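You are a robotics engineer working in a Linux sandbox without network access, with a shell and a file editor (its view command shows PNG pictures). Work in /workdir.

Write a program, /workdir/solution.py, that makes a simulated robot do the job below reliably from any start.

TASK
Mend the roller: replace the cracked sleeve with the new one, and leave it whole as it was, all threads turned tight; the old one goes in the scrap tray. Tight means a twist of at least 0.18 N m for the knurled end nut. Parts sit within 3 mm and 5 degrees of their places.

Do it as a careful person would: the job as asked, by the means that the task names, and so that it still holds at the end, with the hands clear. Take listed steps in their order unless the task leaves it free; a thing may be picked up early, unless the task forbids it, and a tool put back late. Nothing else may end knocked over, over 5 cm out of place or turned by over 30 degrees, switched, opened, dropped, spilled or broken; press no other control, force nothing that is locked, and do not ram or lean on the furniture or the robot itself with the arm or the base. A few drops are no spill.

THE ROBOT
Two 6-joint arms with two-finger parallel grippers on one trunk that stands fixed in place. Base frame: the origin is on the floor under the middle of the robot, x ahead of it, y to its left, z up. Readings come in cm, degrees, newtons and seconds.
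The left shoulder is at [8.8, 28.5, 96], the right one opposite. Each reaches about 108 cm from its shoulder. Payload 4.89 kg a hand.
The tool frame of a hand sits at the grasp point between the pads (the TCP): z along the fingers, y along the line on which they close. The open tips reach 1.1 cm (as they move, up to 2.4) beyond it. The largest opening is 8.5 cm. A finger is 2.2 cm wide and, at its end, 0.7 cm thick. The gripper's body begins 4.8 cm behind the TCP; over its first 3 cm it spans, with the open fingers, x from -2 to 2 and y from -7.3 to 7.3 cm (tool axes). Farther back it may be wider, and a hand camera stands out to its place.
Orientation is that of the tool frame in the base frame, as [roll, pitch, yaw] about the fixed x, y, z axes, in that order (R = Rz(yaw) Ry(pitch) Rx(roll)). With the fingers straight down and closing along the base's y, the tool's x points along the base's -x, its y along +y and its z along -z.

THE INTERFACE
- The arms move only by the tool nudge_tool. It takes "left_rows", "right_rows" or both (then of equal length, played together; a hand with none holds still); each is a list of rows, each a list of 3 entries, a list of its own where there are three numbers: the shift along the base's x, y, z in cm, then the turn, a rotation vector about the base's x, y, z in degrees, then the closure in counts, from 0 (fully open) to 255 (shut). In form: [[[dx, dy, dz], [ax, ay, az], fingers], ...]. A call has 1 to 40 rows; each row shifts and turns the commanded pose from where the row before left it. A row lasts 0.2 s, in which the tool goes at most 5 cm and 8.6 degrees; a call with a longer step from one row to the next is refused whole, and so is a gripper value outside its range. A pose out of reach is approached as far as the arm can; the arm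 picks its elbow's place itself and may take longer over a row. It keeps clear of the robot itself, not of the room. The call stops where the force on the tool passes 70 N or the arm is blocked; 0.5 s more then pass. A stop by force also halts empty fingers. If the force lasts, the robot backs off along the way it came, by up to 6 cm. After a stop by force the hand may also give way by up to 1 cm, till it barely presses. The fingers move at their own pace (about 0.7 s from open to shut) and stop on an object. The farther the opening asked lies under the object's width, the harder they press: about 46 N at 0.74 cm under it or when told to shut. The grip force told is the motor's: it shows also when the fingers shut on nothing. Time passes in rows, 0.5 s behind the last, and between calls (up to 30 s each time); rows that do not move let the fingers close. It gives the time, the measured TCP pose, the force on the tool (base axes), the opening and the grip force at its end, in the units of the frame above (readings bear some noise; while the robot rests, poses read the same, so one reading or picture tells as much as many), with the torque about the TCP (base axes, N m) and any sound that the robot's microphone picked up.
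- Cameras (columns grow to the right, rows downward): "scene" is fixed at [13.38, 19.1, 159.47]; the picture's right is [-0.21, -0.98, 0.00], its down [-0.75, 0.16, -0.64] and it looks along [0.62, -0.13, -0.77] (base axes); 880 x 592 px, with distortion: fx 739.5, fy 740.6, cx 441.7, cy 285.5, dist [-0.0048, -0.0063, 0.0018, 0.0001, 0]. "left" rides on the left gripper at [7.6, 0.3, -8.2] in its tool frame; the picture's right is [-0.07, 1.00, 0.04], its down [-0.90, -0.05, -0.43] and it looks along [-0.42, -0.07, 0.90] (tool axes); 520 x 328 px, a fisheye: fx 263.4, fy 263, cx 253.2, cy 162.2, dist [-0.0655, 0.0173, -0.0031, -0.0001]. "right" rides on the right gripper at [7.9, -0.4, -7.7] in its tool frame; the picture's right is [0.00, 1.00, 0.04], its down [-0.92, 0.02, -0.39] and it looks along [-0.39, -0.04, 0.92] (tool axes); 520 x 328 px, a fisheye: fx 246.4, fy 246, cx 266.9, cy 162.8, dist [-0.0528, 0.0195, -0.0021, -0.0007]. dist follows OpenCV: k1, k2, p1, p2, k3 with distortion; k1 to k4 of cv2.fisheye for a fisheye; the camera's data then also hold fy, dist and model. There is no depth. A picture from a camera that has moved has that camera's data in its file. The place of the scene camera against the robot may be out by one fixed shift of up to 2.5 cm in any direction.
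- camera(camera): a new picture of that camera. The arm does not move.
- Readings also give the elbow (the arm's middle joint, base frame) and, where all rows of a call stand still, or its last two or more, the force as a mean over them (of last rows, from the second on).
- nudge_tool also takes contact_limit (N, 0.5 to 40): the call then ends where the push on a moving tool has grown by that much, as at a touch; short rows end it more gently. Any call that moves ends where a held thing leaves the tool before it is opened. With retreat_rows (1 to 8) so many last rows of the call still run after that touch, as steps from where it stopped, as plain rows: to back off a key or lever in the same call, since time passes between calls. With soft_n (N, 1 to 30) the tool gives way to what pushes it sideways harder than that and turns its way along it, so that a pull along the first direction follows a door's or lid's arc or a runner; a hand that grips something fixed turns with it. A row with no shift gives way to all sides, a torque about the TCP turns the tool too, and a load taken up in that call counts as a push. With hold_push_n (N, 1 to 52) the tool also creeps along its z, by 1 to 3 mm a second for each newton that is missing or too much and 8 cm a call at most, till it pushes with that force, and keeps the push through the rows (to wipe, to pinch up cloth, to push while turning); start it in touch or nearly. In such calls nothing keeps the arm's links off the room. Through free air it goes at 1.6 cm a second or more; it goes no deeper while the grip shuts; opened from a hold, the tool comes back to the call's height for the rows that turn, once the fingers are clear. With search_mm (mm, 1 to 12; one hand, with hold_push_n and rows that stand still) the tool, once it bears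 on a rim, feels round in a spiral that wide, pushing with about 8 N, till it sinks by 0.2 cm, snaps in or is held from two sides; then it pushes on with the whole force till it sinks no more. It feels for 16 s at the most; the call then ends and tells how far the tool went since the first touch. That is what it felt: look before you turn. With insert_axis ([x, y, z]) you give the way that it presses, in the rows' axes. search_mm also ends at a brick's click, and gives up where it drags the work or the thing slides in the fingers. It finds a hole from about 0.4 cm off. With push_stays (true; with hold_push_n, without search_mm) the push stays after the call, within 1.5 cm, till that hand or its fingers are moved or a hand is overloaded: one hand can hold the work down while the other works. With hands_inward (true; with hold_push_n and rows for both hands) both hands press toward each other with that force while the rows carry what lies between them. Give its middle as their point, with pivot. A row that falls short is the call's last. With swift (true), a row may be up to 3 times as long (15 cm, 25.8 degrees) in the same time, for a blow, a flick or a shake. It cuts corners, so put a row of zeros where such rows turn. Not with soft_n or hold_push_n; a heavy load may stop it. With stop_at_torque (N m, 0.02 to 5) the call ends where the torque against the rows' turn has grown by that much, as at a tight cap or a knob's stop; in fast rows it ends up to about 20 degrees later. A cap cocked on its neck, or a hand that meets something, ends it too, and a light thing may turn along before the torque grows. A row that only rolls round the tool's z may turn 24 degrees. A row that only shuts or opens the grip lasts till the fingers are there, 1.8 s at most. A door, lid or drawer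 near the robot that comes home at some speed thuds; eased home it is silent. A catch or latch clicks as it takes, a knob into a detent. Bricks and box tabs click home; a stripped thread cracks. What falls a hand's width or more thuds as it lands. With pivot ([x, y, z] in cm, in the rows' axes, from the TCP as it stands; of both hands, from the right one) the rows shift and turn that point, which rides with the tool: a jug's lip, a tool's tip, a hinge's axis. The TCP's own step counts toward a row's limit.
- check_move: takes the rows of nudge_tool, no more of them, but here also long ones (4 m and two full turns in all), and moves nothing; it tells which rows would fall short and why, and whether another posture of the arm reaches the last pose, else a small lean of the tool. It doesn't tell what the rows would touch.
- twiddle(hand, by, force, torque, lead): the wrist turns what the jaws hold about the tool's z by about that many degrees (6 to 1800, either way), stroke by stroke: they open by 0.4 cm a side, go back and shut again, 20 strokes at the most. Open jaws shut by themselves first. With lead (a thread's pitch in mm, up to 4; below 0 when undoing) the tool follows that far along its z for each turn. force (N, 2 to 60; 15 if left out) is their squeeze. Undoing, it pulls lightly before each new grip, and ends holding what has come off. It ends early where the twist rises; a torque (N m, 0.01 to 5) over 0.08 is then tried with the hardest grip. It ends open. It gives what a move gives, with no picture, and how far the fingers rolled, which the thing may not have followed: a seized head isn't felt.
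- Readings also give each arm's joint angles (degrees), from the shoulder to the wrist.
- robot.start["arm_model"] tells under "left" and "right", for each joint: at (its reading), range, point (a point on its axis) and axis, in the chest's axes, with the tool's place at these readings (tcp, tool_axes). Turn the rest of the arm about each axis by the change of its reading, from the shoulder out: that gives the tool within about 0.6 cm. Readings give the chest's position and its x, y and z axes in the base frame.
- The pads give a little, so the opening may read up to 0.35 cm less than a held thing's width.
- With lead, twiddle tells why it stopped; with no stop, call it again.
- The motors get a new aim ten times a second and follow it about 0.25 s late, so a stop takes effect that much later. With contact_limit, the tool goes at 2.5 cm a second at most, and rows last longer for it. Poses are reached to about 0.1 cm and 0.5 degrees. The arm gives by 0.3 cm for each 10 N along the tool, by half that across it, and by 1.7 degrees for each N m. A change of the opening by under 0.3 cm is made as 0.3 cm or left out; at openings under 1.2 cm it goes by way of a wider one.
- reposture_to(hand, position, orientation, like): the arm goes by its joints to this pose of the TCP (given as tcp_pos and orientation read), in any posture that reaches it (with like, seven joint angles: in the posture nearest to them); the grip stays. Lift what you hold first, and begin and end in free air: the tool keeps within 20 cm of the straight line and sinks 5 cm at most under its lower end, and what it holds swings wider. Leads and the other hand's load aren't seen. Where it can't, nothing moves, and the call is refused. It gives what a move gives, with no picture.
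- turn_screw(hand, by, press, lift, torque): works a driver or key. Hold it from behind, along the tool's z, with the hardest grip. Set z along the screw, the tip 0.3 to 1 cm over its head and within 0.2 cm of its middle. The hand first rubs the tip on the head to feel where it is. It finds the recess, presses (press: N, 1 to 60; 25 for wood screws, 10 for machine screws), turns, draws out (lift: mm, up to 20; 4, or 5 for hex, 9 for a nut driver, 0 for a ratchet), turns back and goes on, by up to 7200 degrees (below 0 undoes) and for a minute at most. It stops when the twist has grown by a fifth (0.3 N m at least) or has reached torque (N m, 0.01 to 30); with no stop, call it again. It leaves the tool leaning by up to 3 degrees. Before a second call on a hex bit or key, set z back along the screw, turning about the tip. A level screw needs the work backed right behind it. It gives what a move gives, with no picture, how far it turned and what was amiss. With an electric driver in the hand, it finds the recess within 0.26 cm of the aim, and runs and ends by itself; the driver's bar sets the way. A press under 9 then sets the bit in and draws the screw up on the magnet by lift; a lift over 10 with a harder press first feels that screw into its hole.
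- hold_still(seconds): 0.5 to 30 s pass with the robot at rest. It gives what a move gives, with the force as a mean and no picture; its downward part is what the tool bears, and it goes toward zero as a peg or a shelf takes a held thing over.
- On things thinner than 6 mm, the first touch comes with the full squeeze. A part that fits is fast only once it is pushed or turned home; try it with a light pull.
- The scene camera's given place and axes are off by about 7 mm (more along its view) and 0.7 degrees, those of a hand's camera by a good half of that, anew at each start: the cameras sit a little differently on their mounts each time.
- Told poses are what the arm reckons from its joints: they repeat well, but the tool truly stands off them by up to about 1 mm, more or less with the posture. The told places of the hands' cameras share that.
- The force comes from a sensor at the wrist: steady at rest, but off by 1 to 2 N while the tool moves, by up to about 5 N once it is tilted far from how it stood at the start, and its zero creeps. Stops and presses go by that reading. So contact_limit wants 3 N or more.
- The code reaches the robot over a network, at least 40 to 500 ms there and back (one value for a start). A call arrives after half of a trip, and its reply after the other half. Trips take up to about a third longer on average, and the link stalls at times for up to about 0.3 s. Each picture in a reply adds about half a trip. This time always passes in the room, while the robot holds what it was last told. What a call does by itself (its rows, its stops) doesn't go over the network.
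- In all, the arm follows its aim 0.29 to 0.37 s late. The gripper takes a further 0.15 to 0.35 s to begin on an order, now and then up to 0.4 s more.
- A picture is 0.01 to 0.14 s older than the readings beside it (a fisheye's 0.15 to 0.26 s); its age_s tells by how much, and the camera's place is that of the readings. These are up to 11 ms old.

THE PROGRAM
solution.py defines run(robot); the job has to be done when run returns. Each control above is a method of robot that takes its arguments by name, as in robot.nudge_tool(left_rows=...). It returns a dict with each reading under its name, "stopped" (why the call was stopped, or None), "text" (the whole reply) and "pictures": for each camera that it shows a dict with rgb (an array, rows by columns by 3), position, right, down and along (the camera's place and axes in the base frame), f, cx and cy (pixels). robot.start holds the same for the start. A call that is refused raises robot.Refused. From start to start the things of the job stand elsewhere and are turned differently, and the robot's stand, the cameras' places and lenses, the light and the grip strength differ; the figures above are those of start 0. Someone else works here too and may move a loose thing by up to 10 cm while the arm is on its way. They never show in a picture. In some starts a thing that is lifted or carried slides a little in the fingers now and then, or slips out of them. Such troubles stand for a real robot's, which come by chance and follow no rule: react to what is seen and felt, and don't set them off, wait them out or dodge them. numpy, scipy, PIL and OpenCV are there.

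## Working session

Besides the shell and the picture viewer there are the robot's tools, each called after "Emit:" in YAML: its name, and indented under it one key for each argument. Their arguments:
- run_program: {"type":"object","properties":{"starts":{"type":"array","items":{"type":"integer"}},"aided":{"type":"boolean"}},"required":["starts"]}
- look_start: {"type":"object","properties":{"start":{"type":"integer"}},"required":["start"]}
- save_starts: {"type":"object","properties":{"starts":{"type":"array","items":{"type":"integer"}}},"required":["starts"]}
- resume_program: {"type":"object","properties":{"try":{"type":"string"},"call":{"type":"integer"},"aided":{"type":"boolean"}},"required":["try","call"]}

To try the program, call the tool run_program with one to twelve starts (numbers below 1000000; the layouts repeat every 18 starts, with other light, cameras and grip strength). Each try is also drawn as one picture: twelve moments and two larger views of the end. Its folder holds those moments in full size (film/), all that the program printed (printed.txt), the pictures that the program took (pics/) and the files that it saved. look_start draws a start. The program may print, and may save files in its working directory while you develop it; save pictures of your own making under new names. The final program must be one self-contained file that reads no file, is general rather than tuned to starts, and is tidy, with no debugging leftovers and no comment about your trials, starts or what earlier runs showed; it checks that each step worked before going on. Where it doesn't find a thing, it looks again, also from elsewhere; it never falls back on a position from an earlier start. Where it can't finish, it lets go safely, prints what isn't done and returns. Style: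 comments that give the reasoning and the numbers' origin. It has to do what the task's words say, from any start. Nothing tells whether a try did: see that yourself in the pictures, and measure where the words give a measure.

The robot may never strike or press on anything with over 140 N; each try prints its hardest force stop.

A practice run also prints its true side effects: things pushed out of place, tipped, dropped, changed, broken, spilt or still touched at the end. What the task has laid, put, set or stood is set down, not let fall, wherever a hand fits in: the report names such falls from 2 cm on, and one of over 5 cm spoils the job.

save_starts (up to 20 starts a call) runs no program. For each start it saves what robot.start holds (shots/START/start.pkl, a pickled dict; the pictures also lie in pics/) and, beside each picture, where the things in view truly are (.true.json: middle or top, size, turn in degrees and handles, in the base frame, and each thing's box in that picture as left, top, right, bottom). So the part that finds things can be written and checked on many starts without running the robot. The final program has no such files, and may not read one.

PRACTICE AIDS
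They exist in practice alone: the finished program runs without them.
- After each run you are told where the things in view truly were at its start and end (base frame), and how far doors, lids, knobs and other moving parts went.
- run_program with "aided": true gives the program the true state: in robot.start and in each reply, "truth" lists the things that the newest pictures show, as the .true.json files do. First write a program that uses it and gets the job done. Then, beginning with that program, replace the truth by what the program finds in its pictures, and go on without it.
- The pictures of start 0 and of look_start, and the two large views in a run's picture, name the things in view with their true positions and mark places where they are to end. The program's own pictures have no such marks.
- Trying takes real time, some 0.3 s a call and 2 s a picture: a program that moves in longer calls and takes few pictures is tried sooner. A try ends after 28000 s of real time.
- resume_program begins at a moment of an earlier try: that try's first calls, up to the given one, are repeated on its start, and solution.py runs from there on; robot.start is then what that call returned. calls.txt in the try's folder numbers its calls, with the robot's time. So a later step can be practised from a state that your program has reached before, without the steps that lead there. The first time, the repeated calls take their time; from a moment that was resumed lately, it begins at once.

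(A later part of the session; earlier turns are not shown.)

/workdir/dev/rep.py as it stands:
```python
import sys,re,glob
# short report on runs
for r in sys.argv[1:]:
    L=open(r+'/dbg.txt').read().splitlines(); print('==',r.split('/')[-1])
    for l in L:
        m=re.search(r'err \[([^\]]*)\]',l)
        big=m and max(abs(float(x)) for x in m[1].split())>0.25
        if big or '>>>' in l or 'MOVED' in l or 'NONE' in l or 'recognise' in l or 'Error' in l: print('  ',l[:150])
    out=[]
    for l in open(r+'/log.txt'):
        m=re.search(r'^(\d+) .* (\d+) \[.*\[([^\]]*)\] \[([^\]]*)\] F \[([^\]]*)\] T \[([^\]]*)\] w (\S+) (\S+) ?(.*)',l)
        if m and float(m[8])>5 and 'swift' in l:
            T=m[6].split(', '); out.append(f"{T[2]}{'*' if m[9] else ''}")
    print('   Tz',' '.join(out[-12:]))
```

Emit:
run_program:
  starts: [0,12,9,1]
  aided: true

```text
start 0: the program ran to its end; ended at 585 s after 276 calls; force stops 0; side effects: none; picture: runs/016_start0/film.png
truly, at the start (base frame, cm): new sleeve middle [56.5, 15.6, 76.5], turned -116.0 degrees; end flange middle [67.3, 9.4, 87.4], turned -44.0 degrees; brass collar middle [67.3, 9.4, 88.5], turned -44.0 degrees; roller handle middle [67.3, 9.4, 91.1], turned -44.0 degrees; knurled end nut middle [67.3, 9.4, 94.1], turned -44.0 degrees; cracked sleeve middle [67.3, 9.4, 82.9], turned -44.0 degrees; scrap top [87.6, -13.1, 73.1], turned -48.0 degrees; leaflet middle [74.9, 36.5, 86.7], turned -39.0 degrees; roller spindle middle [67.3, 9.4, 83.9], turned -44.0 degrees
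truly, at the end (base frame, cm): new sleeve middle [67.4, 9.3, 82.9], turned -123.0 degrees; end flange middle [67.4, 9.3, 87.4], turned -56.0 degrees; brass collar middle [67.3, 9.4, 88.5], turned -80.0 degrees; roller handle middle [67.4, 9.4, 91.1], turned -37.0 degrees; knurled end nut middle [67.3, 9.4, 94.1], turned 135.0 degrees; cracked sleeve middle [87.9, -13.6, 77.0], turned -38.0 degrees; scrap top [87.6, -13.1, 73.1], turned -48.0 degrees
Trouble: the flange left the fingers.
The nut is tightened to 0.42 N m.

start 12: the program ran to its end; ended at 914 s after 427 calls; force stops 0; side effects: none; picture: runs/016_start12/film.png
truly, at the start (base frame, cm): new sleeve middle [54.6, -0.2, 76.0], turned 160.0 degrees; end flange middle [57.6, -11.7, 86.8], turned -92.0 degrees; brass collar middle [57.6, -11.7, 87.9], turned -92.0 degrees; roller handle middle [57.6, -11.7, 90.5], turned -92.0 degrees; knurled end nut middle [57.6, -11.7, 93.4], turned -92.0 degrees; cracked sleeve middle [57.6, -11.7, 82.4], turned -92.0 degrees; scrap top [56.2, -39.5, 72.6], turned -73.0 degrees; roller spindle middle [57.6, -11.7, 83.3], turned -92.0 degrees
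truly, at the end (base frame, cm): new sleeve middle [57.6, -11.7, 82.4], turned -167.0 degrees; end flange middle [57.6, -11.7, 86.8], turned -132.0 degrees; brass collar middle [57.6, -11.7, 87.9], turned -111.0 degrees; roller handle middle [57.6, -11.8, 90.5], turned -52.0 degrees; knurled end nut middle [57.6, -11.7, 93.4], turned 179.0 degrees; cracked sleeve middle [56.2, -39.7, 76.4], turned 167.0 degrees; scrap top [56.2, -39.6, 72.6], turned -73.0 degrees
Trouble: the handle left the fingers.
Trouble: the new sleeve left the fingers.
Trouble: the new sleeve is not where it was.
Trouble: the new sleeve left the fingers.
Trouble: the new sleeve left the fingers.
The nut is tightened to 0.42 N m.

start 9: the program ran to its end; ended at 757 s after 332 calls; force stops 0; side effects: none; picture: runs/016_start9/film.png
truly, at the start (base frame, cm): new sleeve middle [48.5, 19.7, 77.0], turned 17.0 degrees; end flange middle [64.7, 4.0, 88.1], turned -38.0 degrees; brass collar middle [64.7, 4.0, 89.2], turned -38.0 degrees; roller handle middle [64.7, 4.0, 91.9], turned -38.0 degrees; knurled end nut middle [64.7, 4.0, 94.9], turned -38.0 degrees; cracked sleeve middle [64.7, 4.0, 83.5], turned -38.0 degrees; scrap top [83.4, -17.1, 73.4], turned -26.0 degrees
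truly, at the end (base frame, cm): new sleeve middle [64.7, 3.9, 83.5], turned -54.0 degrees; end flange middle [64.7, 3.9, 88.1], turned 10.0 degrees; brass collar middle [64.8, 4.0, 89.2], turned 117.0 degrees; roller handle middle [72.1, 24.7, 74.2], turned -30.0 degrees; knurled end nut middle [61.7, 14.1, 73.8], turned 149.0 degrees; cracked sleeve middle [83.8, -17.3, 77.4], turned -144.0 degrees; scrap top [83.4, -17.1, 73.4], turned -26.0 degrees; roller spindle middle [64.7, 4.0, 84.5], turned -39.0 degrees; leaflet middle [94.8, 21.4, 85.3], turned -17.0 degrees; scrap tray middle [83.4, -17.1, 74.5], turned -26.0 degrees
Trouble: the new sleeve is not where it was.
Trouble: the handle left the fingers.
Trouble: the handle left the fingers.
Trouble: the handle left the fingers.
Trouble: no hand can take the handle as it lies.
Trouble: no hand can take the handle as it lies.
Trouble: no hand can take the handle as it lies.
FAILED Trouble('6 attempts with the handle failed')

start 1: the program ran to its end; ended at 539 s after 263 calls; force stops 0; side effects: none; picture: runs/016_start1/film.png
truly, at the start (base frame, cm): new sleeve middle [52.3, -1.5, 76.8], turned -96.0 degrees; end flange middle [71.9, 5.0, 87.5], turned 0.0 degrees; brass collar middle [71.9, 5.0, 88.6], turned 0.0 degrees; roller handle middle [71.9, 5.0, 91.1], turned 0.0 degrees; knurled end nut middle [71.9, 5.0, 94.1], turned 0.0 degrees; cracked sleeve middle [71.9, 5.0, 83.1], turned 0.0 degrees; scrap top [99.3, 4.0, 73.4], turned 6.0 degrees
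truly, at the end (base frame, cm): new sleeve middle [72.0, 5.0, 83.1], turned -103.0 degrees; end flange middle [72.0, 5.1, 87.5], turned 13.0 degrees; brass collar middle [71.9, 5.0, 88.6], turned -4.0 degrees; roller handle middle [71.9, 5.0, 91.1], turned 12.0 degrees; knurled end nut middle [71.9, 5.0, 94.1], turned -68.0 degrees; cracked sleeve middle [99.7, 4.1, 77.2], turned 72.0 degrees; scrap top [99.3, 4.0, 73.4], turned 6.0 degrees
The nut is tightened to 0.45 N m.
```

```bash
cd /workdir; ls; ls runs | tail -8; cd dev; python3 rep.py ../runs/016*; wc -l ../src/*.py
```

```text
__pycache__
dev
pics
runs
shots
solution.py
src
start0
015_start0
015_start1
015_start12
015_start9
016_start0
016_start1
016_start12
016_start9
== 016_start0
   #66 t158 s14 held nut err [-0.02 -0.01  0.04] tilt 0/0 MOVED [-0.02 -0.01  0.38]
   #106 >>> Trouble: the flange left the fingers.
   #122 t273 s34 recognise flange err [ 0.   -0.02 -0.09] tilt 0/0 [72.12 17.48 73.23] [0. 0. 1.]
   #209 t458 s58 held handle err [ 0.09 -0.08 -0.02] tilt 0/0 MOVED [0.01 0.   0.27]
   #271 >>> The nut is tightened to 0.42 N m.
   Tz 0.02 0.03 0.04 0.02 -0.31* 0.05 0.29 0.39 0.35 0.26 0.18 0.41
== 016_start1
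   #66 t150 s14 held nut err [-0.05 -0.06 -0.34] tilt 0/0 
   #68 t157 s15 held nut err [-0.05 -0.05 -0.04] tilt 0/0 MOVED [0.   0.   0.32]
   #258 >>> The nut is tightened to 0.45 N m.
   Tz 0.03 0.04 0.03 0.04 0.02 -0.01* 0.17 0.2 0.25 0.32 0.42 0.47
== 016_start12
   #66 t166 s14 held nut err [ 0.14 -0.05  0.12] tilt 0/1 MOVED [ 0.   -0.    0.42]
   #80 >>> Trouble: the handle left the fingers.
   #96 t230 s26 recognise handle err [ 0.06 -0.06  0.1 ] tilt 0/0 [ 69.94 -16.25  74.44] [0. 0. 1.]
   #152 >>> Trouble: the new sleeve left the fingers.
   #170 t399 s52 recognise new sleeve err [ 0.1  -0.04  0.1 ] tilt 0/0 [60.64 -5.15 76.11] [0. 0. 1.]
   #172 t409 s53 find_again new sleeve NONE true [56.9, 3.0, 74.5] 90 0.19
   #172 >>> Trouble: the new sleeve is not where it was.
   #177 t416 s54 on_spindle new sleeve NONE true [56.9, 3.0, 74.5] 90 0.16 0.00 0.11
   #179 t418 s55 on_spindle new sleeve NONE true [56.9, 3.0, 74.5] 90 0.17 0.00 0.05
   #200 t460 s63 recognise new sleeve err [0.09 0.02 0.02] tilt 90/90 [57.04  2.65 76.11] [-0.34  0.94  0.  ]
   #207 >>> Trouble: the new sleeve left the fingers.
   #212 t490 s65 on_spindle new sleeve NONE 0.15 0.00 -0.25
   #214 t491 s66 on_spindle new sleeve NONE 0.16 0.00 -0.25
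   #235 t534 s74 recognise new sleeve at [67.02 -2.49 76.11] ax [0. 0. 1.] [66.94 -2.75 76.11] [0. 0. 1.]
   #242 >>> Trouble: the new sleeve left the fingers.
   #245 t558 s76 on_spindle new sleeve NONE true [64.4, -15.0, 74.7] 92 0.11 0.02 -0.12
   #247 t559 s77 on_spindle new sleeve NONE true [64.4, -15.0, 74.7] 92 0.11 0.02 -0.19
   #268 t605 s85 recognise new sleeve err [0.06 0.02 0.07] tilt 92/92 [ 64.54 -14.15  76.11] [ 0.55  0.83 -0.03]
   #422 >>> The nut is tightened to 0.42 N m.
   Tz 0.02 0.04 0.01 0.0 0.0 0.0 0.01 0.01 -0.35* 0.03 0.37 0.42
== 016_start9
   #66 t167 s14 held nut err [-0.05 -0.02 -0.06] tilt 0/0 MOVED [0.   0.01 0.38]
   #136 t339 s38 find_again new sleeve NONE true [44.6, 12.2, 77.0] 0 0.08
   #136 >>> Trouble: the new sleeve is not where it was.
   #154 t374 s46 recognise new sleeve err [-0.02 -0.06 -0.02] tilt 0/0 [44.59 12.08 76.93] [0. 0. 1.]
   #212 >>> Trouble: the handle left the fingers.
   #230 t541 s67 recognise handle err [-0.    0.01  0.03] tilt 90/90 [77.29  6.98 75.2 ] [ 0.03  1.   -0.  ]
   #249 >>> Trouble: the handle left the fingers.
   #254 t592 s72 on_spindle handle NONE 0.25 0.22 -0.23
   #256 t594 s73 on_spindle handle NONE 0.28 0.22 -0.12
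   #277 t638 s81 recognise handle at [57.73 13.32 75.24] ax [0. 0. 1.] [57.79 13.28 75.2 ] [0. 0. 1.]
   #284 >>> Trouble: the handle left the fingers.
   #287 t662 s83 on_spindle handle NONE true [72.1, 24.7, 74.2] 90 0.28 0.21 -0.17
   #289 t664 s84 on_spindle handle NONE true [72.1, 24.7, 74.2] 90 0.28 0.21 -0.19
   #310 t712 s92 recognise handle err [-0.04  0.01  0.  ] tilt 90/90 [71.89 24.38 75.2 ] [0.49 0.87 0.  ]
   #310 >>> Trouble: no hand can take the handle as it lies.
   #320 >>> Trouble: no hand can take the handle as it lies.
   #330 >>> Trouble: no hand can take the handle as it lies.
   Tz -0.03 -0.04 -0.01 -0.03 0.0 -0.03 -0.03
   18 ../src/00_head.py
  148 ../src/10_picture.py
  108 ../src/20_arm.py
   42 ../src/30_spot.py
   66 ../src/35_calib.py
  226 ../src/40_outline.py
  116 ../src/45_room.py
   87 ../src/47_measure.py
  156 ../src/50_hand.py
  300 ../src/60_bench.py
  553 ../src/70_job.py
 1820 total
```

```bash
cd /workdir; cat src/70_job.py
```

```text
# --------------------------------------------------------------------------- looking round

TABLE_GUESS = 73.0  # a table's usual height, only to aim the first looks; the true one is then measured


class Lookout:
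    """Moves the hands through free air, and keeps the bench's map true to what the cameras show."""

    def __init__(self, robot):
        self.robot = robot
        self.hands = [Hand(robot, "right"), Hand(robot, "left")]  # the first does all that it can reach
        self.bench = None
        # How the table looked before the work: what has changed since shows where a lost part is.
        self.overview_poses, self.first_overview, self.first_scene, self.first_bodies = [], [], None, []

    @staticmethod
    def rest_pose(hand):
        """In front of its own shoulder, 20 cm over the tallest thing on the table."""
        return Pose(hand.shape.base + (32, 0, 24), 0.0, 0.0)

    def rest(self, hand):
        if np.linalg.norm(hand.point - self.rest_pose(hand).point) > 1:
            hand.move(*self.bench.route(hand, self.rest_pose(hand)) if self.bench else [self.rest_pose(hand)])

    def travel(self, hand, goal):
        """Go to a pose through free air, after the other hand has made way."""
        self.rest(next(other for other in self.hands if other is not hand))
        stopped = hand.move(*self.bench.route(hand, goal), step=2.5 if hand.held else 4.0)
        miss = np.linalg.norm(hand.point - goal.point)
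        if stopped or miss > 1.2:
            raise Trouble(f"the {hand.side} hand did not get to {goal.point.round(1)}: {stopped or 'it fell short'}")
        if miss > 0.2:  # poses are reached to 0.1 cm; more is drift in the sum of the rows
            hand.pose = hand.pose._replace(point=hand.point)

    def look_from(self, hand, poses):
        pictures = []
        for pose in poses:
            self.travel(hand, pose)
            pictures.append(hand.look())
        return pictures

    def scene_picture(self):
        """The whole table, with both hands drawn back."""
        for hand in self.hands:
            self.rest(hand)
        return Picture(self.robot.camera(camera="scene")["pictures"]["scene"])

    def find_roller(self):
        """The roller's rough foot: from the scene camera, confirmed or else searched for by a hand's."""
        ahead = np.array([68, 0, TABLE_GUESS])
        self.first_scene = self.scene_picture()
        # The hands stand differently in these two pictures, so what they hide in one shows in the other.
        guesses = [spot([picture], ROLLER_PATTERN, ahead, 45)[0]
                   for picture in (Picture(self.robot.start["pictures"]["scene"]), self.first_scene)]
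        for place in (*guesses, *(ahead + (0, y, 0) for y in (0, -25, 25))):
            self.choose_hand(place)
            hand, other = self.hands
            self.rest(other)
            hand.move(self.survey_pose(hand, place, 4, 35, 0, 0))
            foot, score = spot([hand.look()], ROLLER_PATTERN, place, 18, 0.4)
            if score > 0.2:
                return foot
        raise Trouble("the roller is not found")

    def choose_hand(self, foot):
        """The right arm comes from the table's open side, so it leads unless it barely reaches over the roller."""
        right, left = sorted(self.hands, key=lambda hand: hand.side == "left")
        self.hands = [right, left] if right.shape.solve(foot + 33 * UP, 0.0, 0.0)["spare"] >= 4 else [left, right]

    @staticmethod
    def survey_pose(hand, foot, back, height, roll, lean):
        plane = hand.plane(foot)
        pose = Pose(foot + height * UP - back * heading(plane + roll), plane + roll, float(lean))
        while hand.shape.solve(*pose)["spare"] < 1 and level_distance(pose.point, foot) < 30:
            pose = shifted(pose, -heading(plane))
        return pose

    def survey_poses(self, hand):
        """Views of the roller from all sides, over the height of anything near it; the last five show the table."""
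        views = [(6, 29, 60, 30), (6, 29, 0, 35), (6, 29, -60, 30), *((0, 28.5, roll, 0) for roll in (-120, 0, 120)),
                 *((0, 34, roll, 0) for roll in (144, 72, 0, -72, -144))]
        return [self.survey_pose(hand, self.bench.foot, *view) for view in views]

    def calibrate(self, hand, pictures, top_z=None):
        """Fit the camera's mount together with the roller's foot and size; top_z is the nut's top, if known."""
        bench, matches = self.bench, Matches(pictures)
        mount = matches.best_mount()

        def build(v):
            matches.remount(mount + v[4:])
            return roller_bodies(bench.foot + v[:3], bench.size + v[3], bench.stack)

        def extra(v):
            # A touch is good to 0.03 cm; split in many small residuals it outweighs the edges' common bias.
            touched = 0 if top_z is None else bench.foot[2] + v[2] + ROLLER_HEIGHT * (bench.size + v[3]) - top_z
            return np.r_[matches.meet()[1], np.full(4000, 2.0 * touched)]

        fit = fit_outlines(pictures, build, [1, 1, 1, 0.05, *MOUNT_SPREAD], extra=extra,
                           reaches=(12, 10, 8, 5, 3, 2) if top_z is None else (5, 4, 3, 2))
        if fit.support < 0.6:
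            raise Trouble("the roller's outline is not recognised in the hand camera")
        hand.mount, hand.calibrated = mount + fit.values[4:], True
        return bench.foot + fit.values[:3], bench.size + fit.values[3], matches.cloud()

    def make_ready(self, hand):
        """Calibrate the second hand's camera on the roller, the first time that it is needed."""
        if not hand.calibrated:
            poses = self.survey_poses(hand)[:6]
            gaps = self.bench.clearance(hand, *map(np.array, zip(*poses)), FULL_OPENING)
            pictures = self.look_from(hand, [pose for pose, gap in zip(poses, gaps) if gap > 1])
            self.calibrate(hand, pictures, self.bench.foot[2] + ROLLER_HEIGHT * self.bench.size)

    def survey(self):
        """Measure the roller, and map the new sleeve, the tray, the leaflet and the free table."""
        self.bench = bench = Bench(self.find_roller(), 1.0)
        hand, pictures = self.hands[0], []
        poses = self.survey_poses(hand)
        for pose in poses:
            hand.move(pose)
            pictures.append(hand.look())
        self.overview_poses, self.first_overview = poses[-5:], pictures[-5:]
        bench.foot, bench.size, _ = self.calibrate(hand, pictures)
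        # Pictures alone leave the camera's offset along the tool open by 2 mm, so the nut's top is touched.
        top = bench.foot + UP * (ROLLER_HEIGHT * bench.size + tip_reach(0))
        hand.closure = 255
        hand.move(hand.pose._replace(point=top + 1.2 * UP), step=1.5)
        touched = hand.lower(top[2] - 0.8, 0.6)
        top_z = hand.point[2] - tip_reach(0)
        hand.rise(top[2] + 3)
        if not touched:
            raise Trouble("the fingertips do not feel the nut where the pictures show it")
        bench.foot, bench.size, cloud = self.calibrate(hand, pictures, top_z)

        foot, score = spot(pictures, SLEEVE_PATTERN, bench.foot, 40)
        foot, score = spot(pictures, SLEEVE_PATTERN, foot, 1.5, 0.2)
        bench.loose["new sleeve"] = Body.standing("new sleeve", foot, bench.size)
        self.first_bodies = bench.bodies()
        bench.map_table(*bare_table(pictures, bench.foot, bench.bodies()))
        bench.fixed = standing_things(cloud, bench.foot, bench.bodies())
        self.map_tray(pictures)

    def map_tray(self, pictures):
        bench, hand = self.bench, self.hands[0]
        tray = find_tray(pictures, bench.foot, 45)
        for side in (-1, 1):
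            if tray is None:
                place = bench.foot + (-8, 20 * side, 0)
                poses = [self.survey_pose(hand, place, 0, 40, roll, 0) for roll in (-90, 0, 90)]
                tray = find_tray(self.look_from(hand, poses), place, 45)
        if tray is None:
            raise Trouble("the scrap tray is not found")
        bench.tray, bench.tray_rim = tray

    def examine(self, name, place):
        """Look closely at a place on the table from several sides; the part as it rests there, or None."""
        standing = Body.standing(name, at_height(place, self.bench.foot[2]), self.bench.size)
        for hand in self.hands:
            poses = self.bench.view_poses(hand, standing)
            if len(poses) > 1:
                self.make_ready(hand)
                hand.closure = 0
                return recognise(self.look_from(hand, poses), standing, self.bench.bodies(but=name))
        return None

    def changes(self, name, before, after, radius=MAP_RADIUS):
        part = Body.standing(name, self.bench.foot, self.bench.size)
        return changed_places(before, self.first_bodies, after, self.bench.bodies(but=name), part, radius)

    def likely_places(self, name, overview):
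        """Where to look for a part: at changes near the roller, where it was last seen, then all over the table."""
        yield from self.changes(name, self.first_overview, overview)[:3]
        if name in self.bench.last_seen:
            yield self.bench.last_seen[name]
        scene = self.scene_picture()
        if name == "new sleeve":
            yield from (spot(pictures, SLEEVE_PATTERN, self.bench.foot, 45)[0] for pictures in (overview, [scene]))
        yield from self.changes(name, [self.first_scene], [scene], 75)[:4]
        yield from self.changes(name, self.first_overview, overview)[3:6]

    def take_stock(self):
        """Look over the table, and find every part that is not where it was last seen."""
        bench, hand = self.bench, self.hands[0]
        hand.closure = 0
        overview = self.look_from(hand, self.overview_poses)
        self.map_tray(overview)
        for name, body in list(bench.loose.items()):
            places = self.changes(name, self.first_overview, overview)
            if not any(level_distance(place, body.centre) < 2.5 for place in places):
                bench.forget(name)
        for name in [name for name in SEATS if name not in bench.stack and name not in bench.loose]:
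            tried = []
            for place in self.likely_places(name, overview):
                if all(level_distance(place, other) > 1.5 for other in tried):
                    tried.append(place)
                    if body := self.examine(name, place):
                        bench.loose[name] = body
                        break
            else:
                raise Trouble(f"the {name} is not found on the table")


# --------------------------------------------------------------------------- the job

PITCH = 0.125  # cm a turn: the spindle's end is 8 mm thick, an M8 thread
STROKE = 330.0  # degrees of the wrist's 350
# 0.18 N m are asked. A nut breaks loose at about 0.7 of the twist that did it up, and the sensor errs by 0.03.
TIGHT, TIGHT_ENOUGH = 0.4, 0.28
TRIAL_PULL = 0.1  # cm by which twiddle has lifted a nut that has come off
ATTEMPTS = 6


class Job(Lookout):
    """The steps of the repair. Each can be tried again from wherever trouble has left its part."""

    # ---- at the spindle

    def hover(self, hand, name):
        """Bring the fingers over the spindle, opened and leaning for this part, and take a picture."""
        bench = self.bench
        pose = bench.spindle_pose(hand, upright_grip(bench.seated(name), SPINDLE_LEANS[name]))
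        if pose is None:
            raise Trouble(f"the {hand.side} hand has no room to take the {name} on the spindle")
        self.make_ready(hand)
        hand.closure = hand.counts(GRIPS[name][1] * bench.size + SPARE_OPENING + 1)
        self.travel(hand, pose._replace(point=at_height(pose.point, bench.tip_z + 5)))
        return hand.look()

    def reach_for(self, hand, name):
        """Bring the open fingers round the top part of the stack; returns that part as it is seen."""
        picture, seat = self.hover(hand, name), self.bench.seated(name)
        below = [body for body in self.bench.roller if body.name != name]
        body = find_on_spindle(picture, below, seat) or measure_roller(picture, [*below, seat])[-1]
        if abs(body.centre[2] - seat.centre[2]) < 0.3:
            body = body._replace(centre=at_height(body.centre, seat.centre[2]))
        pose = pose_with(upright_grip(body, hand.pose.lean), body.centre, *hand.pose[1:])
        hand.move(shifted(pose, 1.5 * UP), step=1.5)
        self.descend(hand, pose, name)
        return body

    @staticmethod
    def descend(hand, pose, name):
        """The last of the way down to a grip. A touch near its end is the tips on what lies under the part."""
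        if hand.lower(pose.point[2], 1.8):
            if hand.point[2] > pose.point[2] + 0.55:
                raise Trouble(f"the hand met something on its way down to the {name}")
            hand.move(shifted(hand.pose, 0.12 * UP))

    def take_off(self, hand, name):
        """Grip the top part of the stack and draw it straight up until it is 2.5 cm over the tip."""
        bench = self.bench
        body = self.reach_for(hand, name)
        if name == "nut":
            body = self.undo_nut(hand, body)
        hand.grasp(body, GRIPS[name][1] * bench.size)
        bench.stack.remove(name)
        self.lift_clear(hand)

    def lift_clear(self, hand):
        """Draw the held part up off the spindle, and see that it has come along."""
        for _ in range(3):
            rise = self.bench.tip_z + 2.5 - hand.load.lowest
            if rise < 0.5:
                return
            if hand.move(shifted(hand.pose, rise * UP), step=0.5, contact_limit=12):
                name = hand.held.name
                hand.let_go()
                raise Trouble(f"the {name} sticks on the spindle")
            hand.note_held(measure_held(hand.look(), hand.load))

    @staticmethod
    def stroke(hand, degrees, **options):
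        """Turn the gripped nut about its own axis, following its thread; positive undoes it."""
        centre, (_, az, lean) = hand.pose.point + hand.commanded_axes @ hand.held.centre, hand.pose
        turns = np.linspace(0, degrees, int(abs(degrees) // 23) + 2)[1:]
        poses = [pose_with(hand.held, centre + UP * PITCH * turn / 360, az + turn, lean) for turn in turns]
        return hand.move(*poses, turn_step=24, swift=True, **options)

    @staticmethod
    def regrip_nut(hand, body, roll):
        """Swing the open fingers round the nut to this roll of the wrist, and grip it hard."""
        hand.adopt_measured()  # each release shifts the commanded pose a little
        pose = pose_with(upright_grip(body, 0.0), body.centre, hand.plane(body.centre) + roll, 0.0)
        hand.move(pose, turn_step=23, swift=True)
        hand.grasp(body, GRIPS["nut"][1] * body.size, firm=True)

    def undo_nut(self, hand, body):
        """Unscrew the nut; returns it as it then sits between the fingers."""
        # The thread is about six turns long. Full swings of the wrist run it off in a third of twiddle's time.
        off_z = self.bench.seated("nut").centre[2] + 6 * PITCH
        while body.centre[2] < off_z:
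            self.regrip_nut(hand, body, -STROKE / 2)
            stopped = self.stroke(hand, STROKE)
            hand.let_go(1.0)
            if stopped:
                raise Trouble(f"the nut does not turn: {stopped}")
            body = body.moved(UP * PITCH * STROKE / 360)
        for _ in range(4):
            if "come off" in hand.twiddle(by=-720, force=30, lead=-10 * PITCH):
                return body.moved(UP * TRIAL_PULL)
        raise Trouble("the nut does not come off its thread")

    def do_up_nut(self, hand, body):
        """Screw the nut down, and tighten it in small steps while the wrist's sensor reads the twist at rest."""
        seat_z, twist = self.bench.seated("nut").centre[2], 0.0
        bears = body.centre[2] < seat_z + 0.2
        for _ in range(14):
            self.regrip_nut(hand, body, STROKE / 2)
            zero, first_az = np.clip(hand.reading("ft_torque")[2], -0.03, 0.03), hand.pose.az
            # From its first bearing the nut is tight within 50 degrees, so that much of the swing is kept back.
            bears = bears or self.stroke(hand, 50 - STROKE, stop_at_torque=0.1)
            for _ in range(10):
                self.stroke(hand, -5)
                twist = hand.reading("ft_torque")[2] - zero
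                if twist > TIGHT or (twist < 0.06 and not bears):
                    break
            hand.let_go(1.0)
            if twist > TIGHT_ENOUGH:
                return twist
            bears = twist > 0.06
            body = body.moved(-UP * min(PITCH * (first_az - hand.pose.az) / 360, body.centre[2] - seat_z))
        raise Trouble(f"the nut does not get tight: the twist stays at {twist:.2f} N m")

    def put_on(self, hand):
        """Thread the held part onto the spindle, lower it until it rests, and let go; returns it as it rests."""
        bench, name = self.bench, hand.held.name
        seat, pose = bench.seated(name), bench.spindle_pose(hand, hand.held)
        if pose is None:
            raise Trouble(f"the {hand.side} hand has no room to put the {name} on")
        self.travel(hand, shifted(pose, UP * (bench.tip_z + 3 - seat.lowest)))
        picture = hand.look()
        hand.note_held(measure_held(picture, hand.load))
        tip = measure_roller(picture, bench.roller, [hand.load])[1].at(TIP_HEIGHT - SEATS["old sleeve"])
        on_tip = pose_with(hand.held, tip + UP * seat.length / 2, *pose[1:])
        # The bore takes the tip from 0.15 cm off. If it does not, rings of tries round the aim find it.
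        # The nut rests on its thread 0.6 cm down; the others have to pass the thread's shoulder at 1.4 cm.
        depth = 0.3 if name == "nut" else 1.9
        for offset in [np.zeros(3), *0.18 * heading(np.arange(0, 360, 60.0)), *0.38 * heading(np.arange(0, 360, 36.0))]:
            hand.move(shifted(on_tip, offset + 0.5 * UP), step=0.5, contact_limit=2 * TOUCH)
            if hand.lower(on_tip.point[2] - 2.3):
                hand.note_held(measure_held(hand.look(), hand.load))
            if hand.load.lowest < tip[2] - depth:
                break
            on_tip = pose_with(hand.held, tip + UP * seat.length / 2, *pose[1:])
            hand.rise(on_tip.point[2] + 0.5)
        else:
            raise Trouble(f"the {name} does not go onto the spindle")
        if name != "nut":
            self.slide_home(hand)
        body = hand.load
        hand.let_go()
        return body._replace(centre=at_height(tip, body.centre[2]), axis=UP)

    def slide_home(self, hand):
        """Lower the threaded part to its seat. The bore may rub on the way, so an early touch is tried again."""
        seat = self.bench.seated(hand.held.name)
        for force in (2 * TOUCH, 3 * TOUCH, 4 * TOUCH):
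            seat_z = pose_with(hand.held, seat.centre, *hand.pose[1:]).point[2]
            if hand.point[2] < seat_z + 0.7 or not hand.lower(seat_z + 0.6, 2.5, force):
                hand.lower(seat_z - 0.4)
            hand.note_held(measure_held(hand.look(), hand.load))
            if hand.load.centre[2] < seat.centre[2] + 0.7:
                return
        raise Trouble(f"the {seat.name} sticks over its seat")

    def check_seat(self, hand, name):
        """Rise from the spindle and find the part on top of the stack: how far it is over its seat, or None."""
        bench = self.bench
        bench.stack = [other for other in bench.stack if other != name]
        hand.rise(bench.tip_z + 5)
        body = find_on_spindle(self.hover(hand, name), bench.roller, bench.seated(name))
        if body is None:  # what the camera does not show is felt for
            with suppress(Trouble):
                hand.grasp(self.reach_for(hand, name), GRIPS[name][1] * bench.size)
                body = hand.load
            hand.let_go()
            hand.rise(bench.tip_z + 5)
        if body is None:
            return None
        bench.stack.append(name)
        return body.centre[2] - bench.seated(name).centre[2]

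    # ---- on the table

    def parking_pose(self, hand, held, lean, next_lean=None):
        spots, costs = self.bench.parking_spots(self.hands[0], held.name)
        if not len(spots):
            return None
        return self.bench.best_pose(hand, held, spots + UP * hang(held, lean), lean, 7, held.name, None, costs[:, None], next_lean, True)

    def set_down(self, hand, pose):
        """Lower the held part until it bears, about at the pose; let go, rise, and see how it rests."""
        bench, name = self.bench, hand.held.name
        if pose is None:
            raise Trouble(f"there is no free place for the {name}")
        centre = pose.point + tool_axes(pose.az, pose.lean) @ hand.held.centre
        place = centre - UP * hang(hand.held, pose.lean)
        self.travel(hand, shifted(pose, UP * (2 + hand.held.length / 3)))
        hand.note_held(measure_held(hand.look(), hand.load))
        pose = pose_with(hand.held, place + UP * hang(hand.held, pose.lean), *pose[1:])
        if not hand.lower(pose.point[2] - 1.2, 1.5) or hand.point[2] > pose.point[2] + 1.5:
            bench.avoid(place)
            raise Trouble(f"the {name} does not meet the table where it was to be set down")
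        body = hand.load
        hand.let_go()
        body = body._replace(axis=UP) if body.axis[2] > 0.97 else body
        body = body.moved(UP * (place[2] - body.lowest))
        hand.rise(body.highest + 4)
        # A part that is let go on its edge, or a little over the table, settles; then one look is not enough.
        settles = abs(body.centre[2] - centre[2]) > 0.3 or 0.1 < abs(body.axis[2]) < 0.97
        seen = None if settles else find_again(hand.look(), body, bench.bodies())
        seen = seen or self.examine(name, body.centre)
        if seen is None:
            raise Trouble(f"the {name} is not seen where it was set down")
        bench.loose[name] = seen

    def pick_up(self, grip):
        """Take a loose part, looking at it from just above first: it may have been moved."""
        bench, hand, name = self.bench, grip.hand, grip.held.name
        body = bench.loose[name]
        self.make_ready(hand)
        hand.closure = hand.counts(np.ptp(grip.held.rings()[..., 1]) + SPARE_OPENING)
        # The fingertips are 2.5 cm under the TCP at most, so they stay 1.5 cm over the part.
        self.travel(hand, grip.pose._replace(point=at_height(grip.pose.point, body.highest + 4)))
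        seen = find_again(hand.look(), body, bench.bodies(but=name))
        bench.forget(name)
        if seen is None:
            raise Trouble(f"the {name} is not where it was")
        hand.move(shifted(hand.pose, seen.centre - body.centre - UP))
        self.descend(hand, shifted(grip.pose, seen.centre - body.centre), name)
        hand.grasp(seen._replace(axis=seen.axis * np.sign(seen.axis @ hand.axes @ grip.held.axis)), grip.width)
        hand.rise(hand.pose.point[2] + 4)

    def relays(self, body):
        """Grips, each with a place to put the part down: first those that right it, then those that only move it."""
        for way, hand, lean in itertools.product(("right it", "move it", "by its ends"), self.hands,
                                                 (0.0, -25, 25, -50, 40, 45, -60)):
            for grip in self.bench.grips(hand, body, lean, way == "by its ends"):
                after = righting_lean(grip.held, lean) if way == "right it" else lean
                if -68 <= after <= 50:
                    # A part that is left on its side will next be taken from its top end, at 45 degrees.
                    rest = wrap(upright_lean(grip.held) - after)
                    next_lean = -np.copysign(45, rest) if abs(rest) > 80 and way != "by its ends" else None
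                    pose = self.parking_pose(hand, grip.held, after, next_lean)
                    if pose:
                        yield grip, pose

    def fetch(self, name, suits):
        """Pick a loose part up with a grip that suits; until there is one, right it or move it to a free place."""
        for _ in range(5):
            body = self.bench.loose[name]
            leans = [SPINDLE_LEANS[name]] + [0.0, 25, -25] * (name == "old sleeve")
            grips = (grip for hand in self.hands for lean in leans for grip in self.bench.grips(hand, body, lean))
            grip = next(filter(suits, grips), None)
            if grip:
                self.pick_up(grip)
                return grip.hand
            grip, pose = next(self.relays(body), (None, None))
            if grip is None:
                break
            self.pick_up(grip)
            self.set_down(grip.hand, pose)
        raise Trouble(f"no hand can take the {name} as it lies")

    # ---- the steps

    def park(self, name):
        """Take a part off the spindle and stand it on the table."""
        hand = self.hands[0]
        if name in self.bench.stack:
            self.take_off(hand, name)
            self.set_down(hand, self.parking_pose(hand, hand.held, upright_lean(hand.held)))

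    def scrap(self, name):
        """Take the old sleeve, from the spindle or from wherever it is, and set it down in the tray."""
        bench = self.bench
        if name in bench.stack:
            held = upright_grip(bench.seated(name), SPINDLE_LEANS[name])
            able = [hand for hand in self.hands if bench.spindle_pose(hand, held)] or self.hands
            hand = next((hand for hand in able if bench.tray_pose(hand, held, SPINDLE_LEANS[name])), able[0])
            self.take_off(hand, name)
        elif bench.in_tray(name):
            return
        else:
            hand = self.fetch(name, lambda grip: bench.tray_pose(grip.hand, grip.held, grip.pose.lean))
        self.set_down(hand, bench.tray_pose(hand, hand.held, hand.pose.lean))
        self.take_stock()  # the tray is a loose thing too, and may have been moved
        if not bench.in_tray(name):
            raise Trouble(f"the {name} is not in the tray")

    def fit(self, name):
        """Put a part back on the spindle, and see that it sits in its place."""
        bench, hand = self.bench, self.hands[0]
        if name in bench.stack:
            body = self.reach_for(hand, name)
        else:
            hand = self.fetch(name, lambda grip: bench.loose[name].axis[2] > 0.99 and bench.spindle_pose(grip.hand, grip.held))
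            body = self.put_on(hand)
            bench.stack.append(name)
        if name == "nut":
            print(f"The nut is tightened to {self.do_up_nut(hand, body):.2f} N m.")
        over_seat = self.check_seat(hand, name)
        if over_seat is None:
            raise Trouble(f"the {name} is not seen on the spindle")
        if over_seat > 0.35:
            self.park(name)
            raise Trouble(f"the {name} sat {over_seat:.1f} cm over its seat")

    def free_hand(self, hand):
        """Set down what the hand holds, or leave it on the spindle, and draw back."""
        bench = self.bench
        clear_z = bench.tip_z + 5 if level_distance(hand.point, bench.foot) < 3 else bench.foot[2] + 13
        if hand.held and hand.held.name not in bench.stack:
            if clear_z > bench.tip_z:
                self.lift_clear(hand)
            hand.rise(bench.foot[2] + 12)
            poses = (self.parking_pose(hand, hand.held, lean) for lean in (upright_lean(hand.held), hand.pose.lean))
            self.set_down(hand, next(filter(None, poses), None))
        elif hand.point[2] < clear_z:
            hand.let_go(1.0)
            hand.rise(clear_z)

    def recover(self, name, thorough):
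        """After trouble with a part: free the hands, and find out where everything is."""
        bench = self.bench
        nearest = min(self.hands, key=lambda hand: np.linalg.norm(hand.point - bench.foot))
        at_spindle = level_distance(nearest.point, bench.foot) < 7  # a hand runs on so far after a slip
        for hand in self.hands:
            self.free_hand(hand)
        if name not in bench.loose and (at_spindle or thorough):
            self.check_seat(nearest if at_spindle else self.hands[0], name)
        self.take_stock()

    def persist(self, step, name):
        for attempt in range(ATTEMPTS):
            try:
                if attempt:
                    self.recover(name, thorough=attempt > 1)
                return step(name)
            except Trouble as trouble:
                print(f"Trouble: {trouble}.")
        raise Trouble(f"{ATTEMPTS} attempts with the {name} failed")

    def do(self):
        self.survey()
        for name in ("nut", "handle", "collar", "flange"):
            self.persist(self.park, name)
        self.persist(self.scrap, "old sleeve")
        for name in ("new sleeve", "flange", "collar", "handle", "nut"):
            self.persist(self.fit, name)
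        for hand in self.hands:
            self.travel(hand, self.rest_pose(hand))
```

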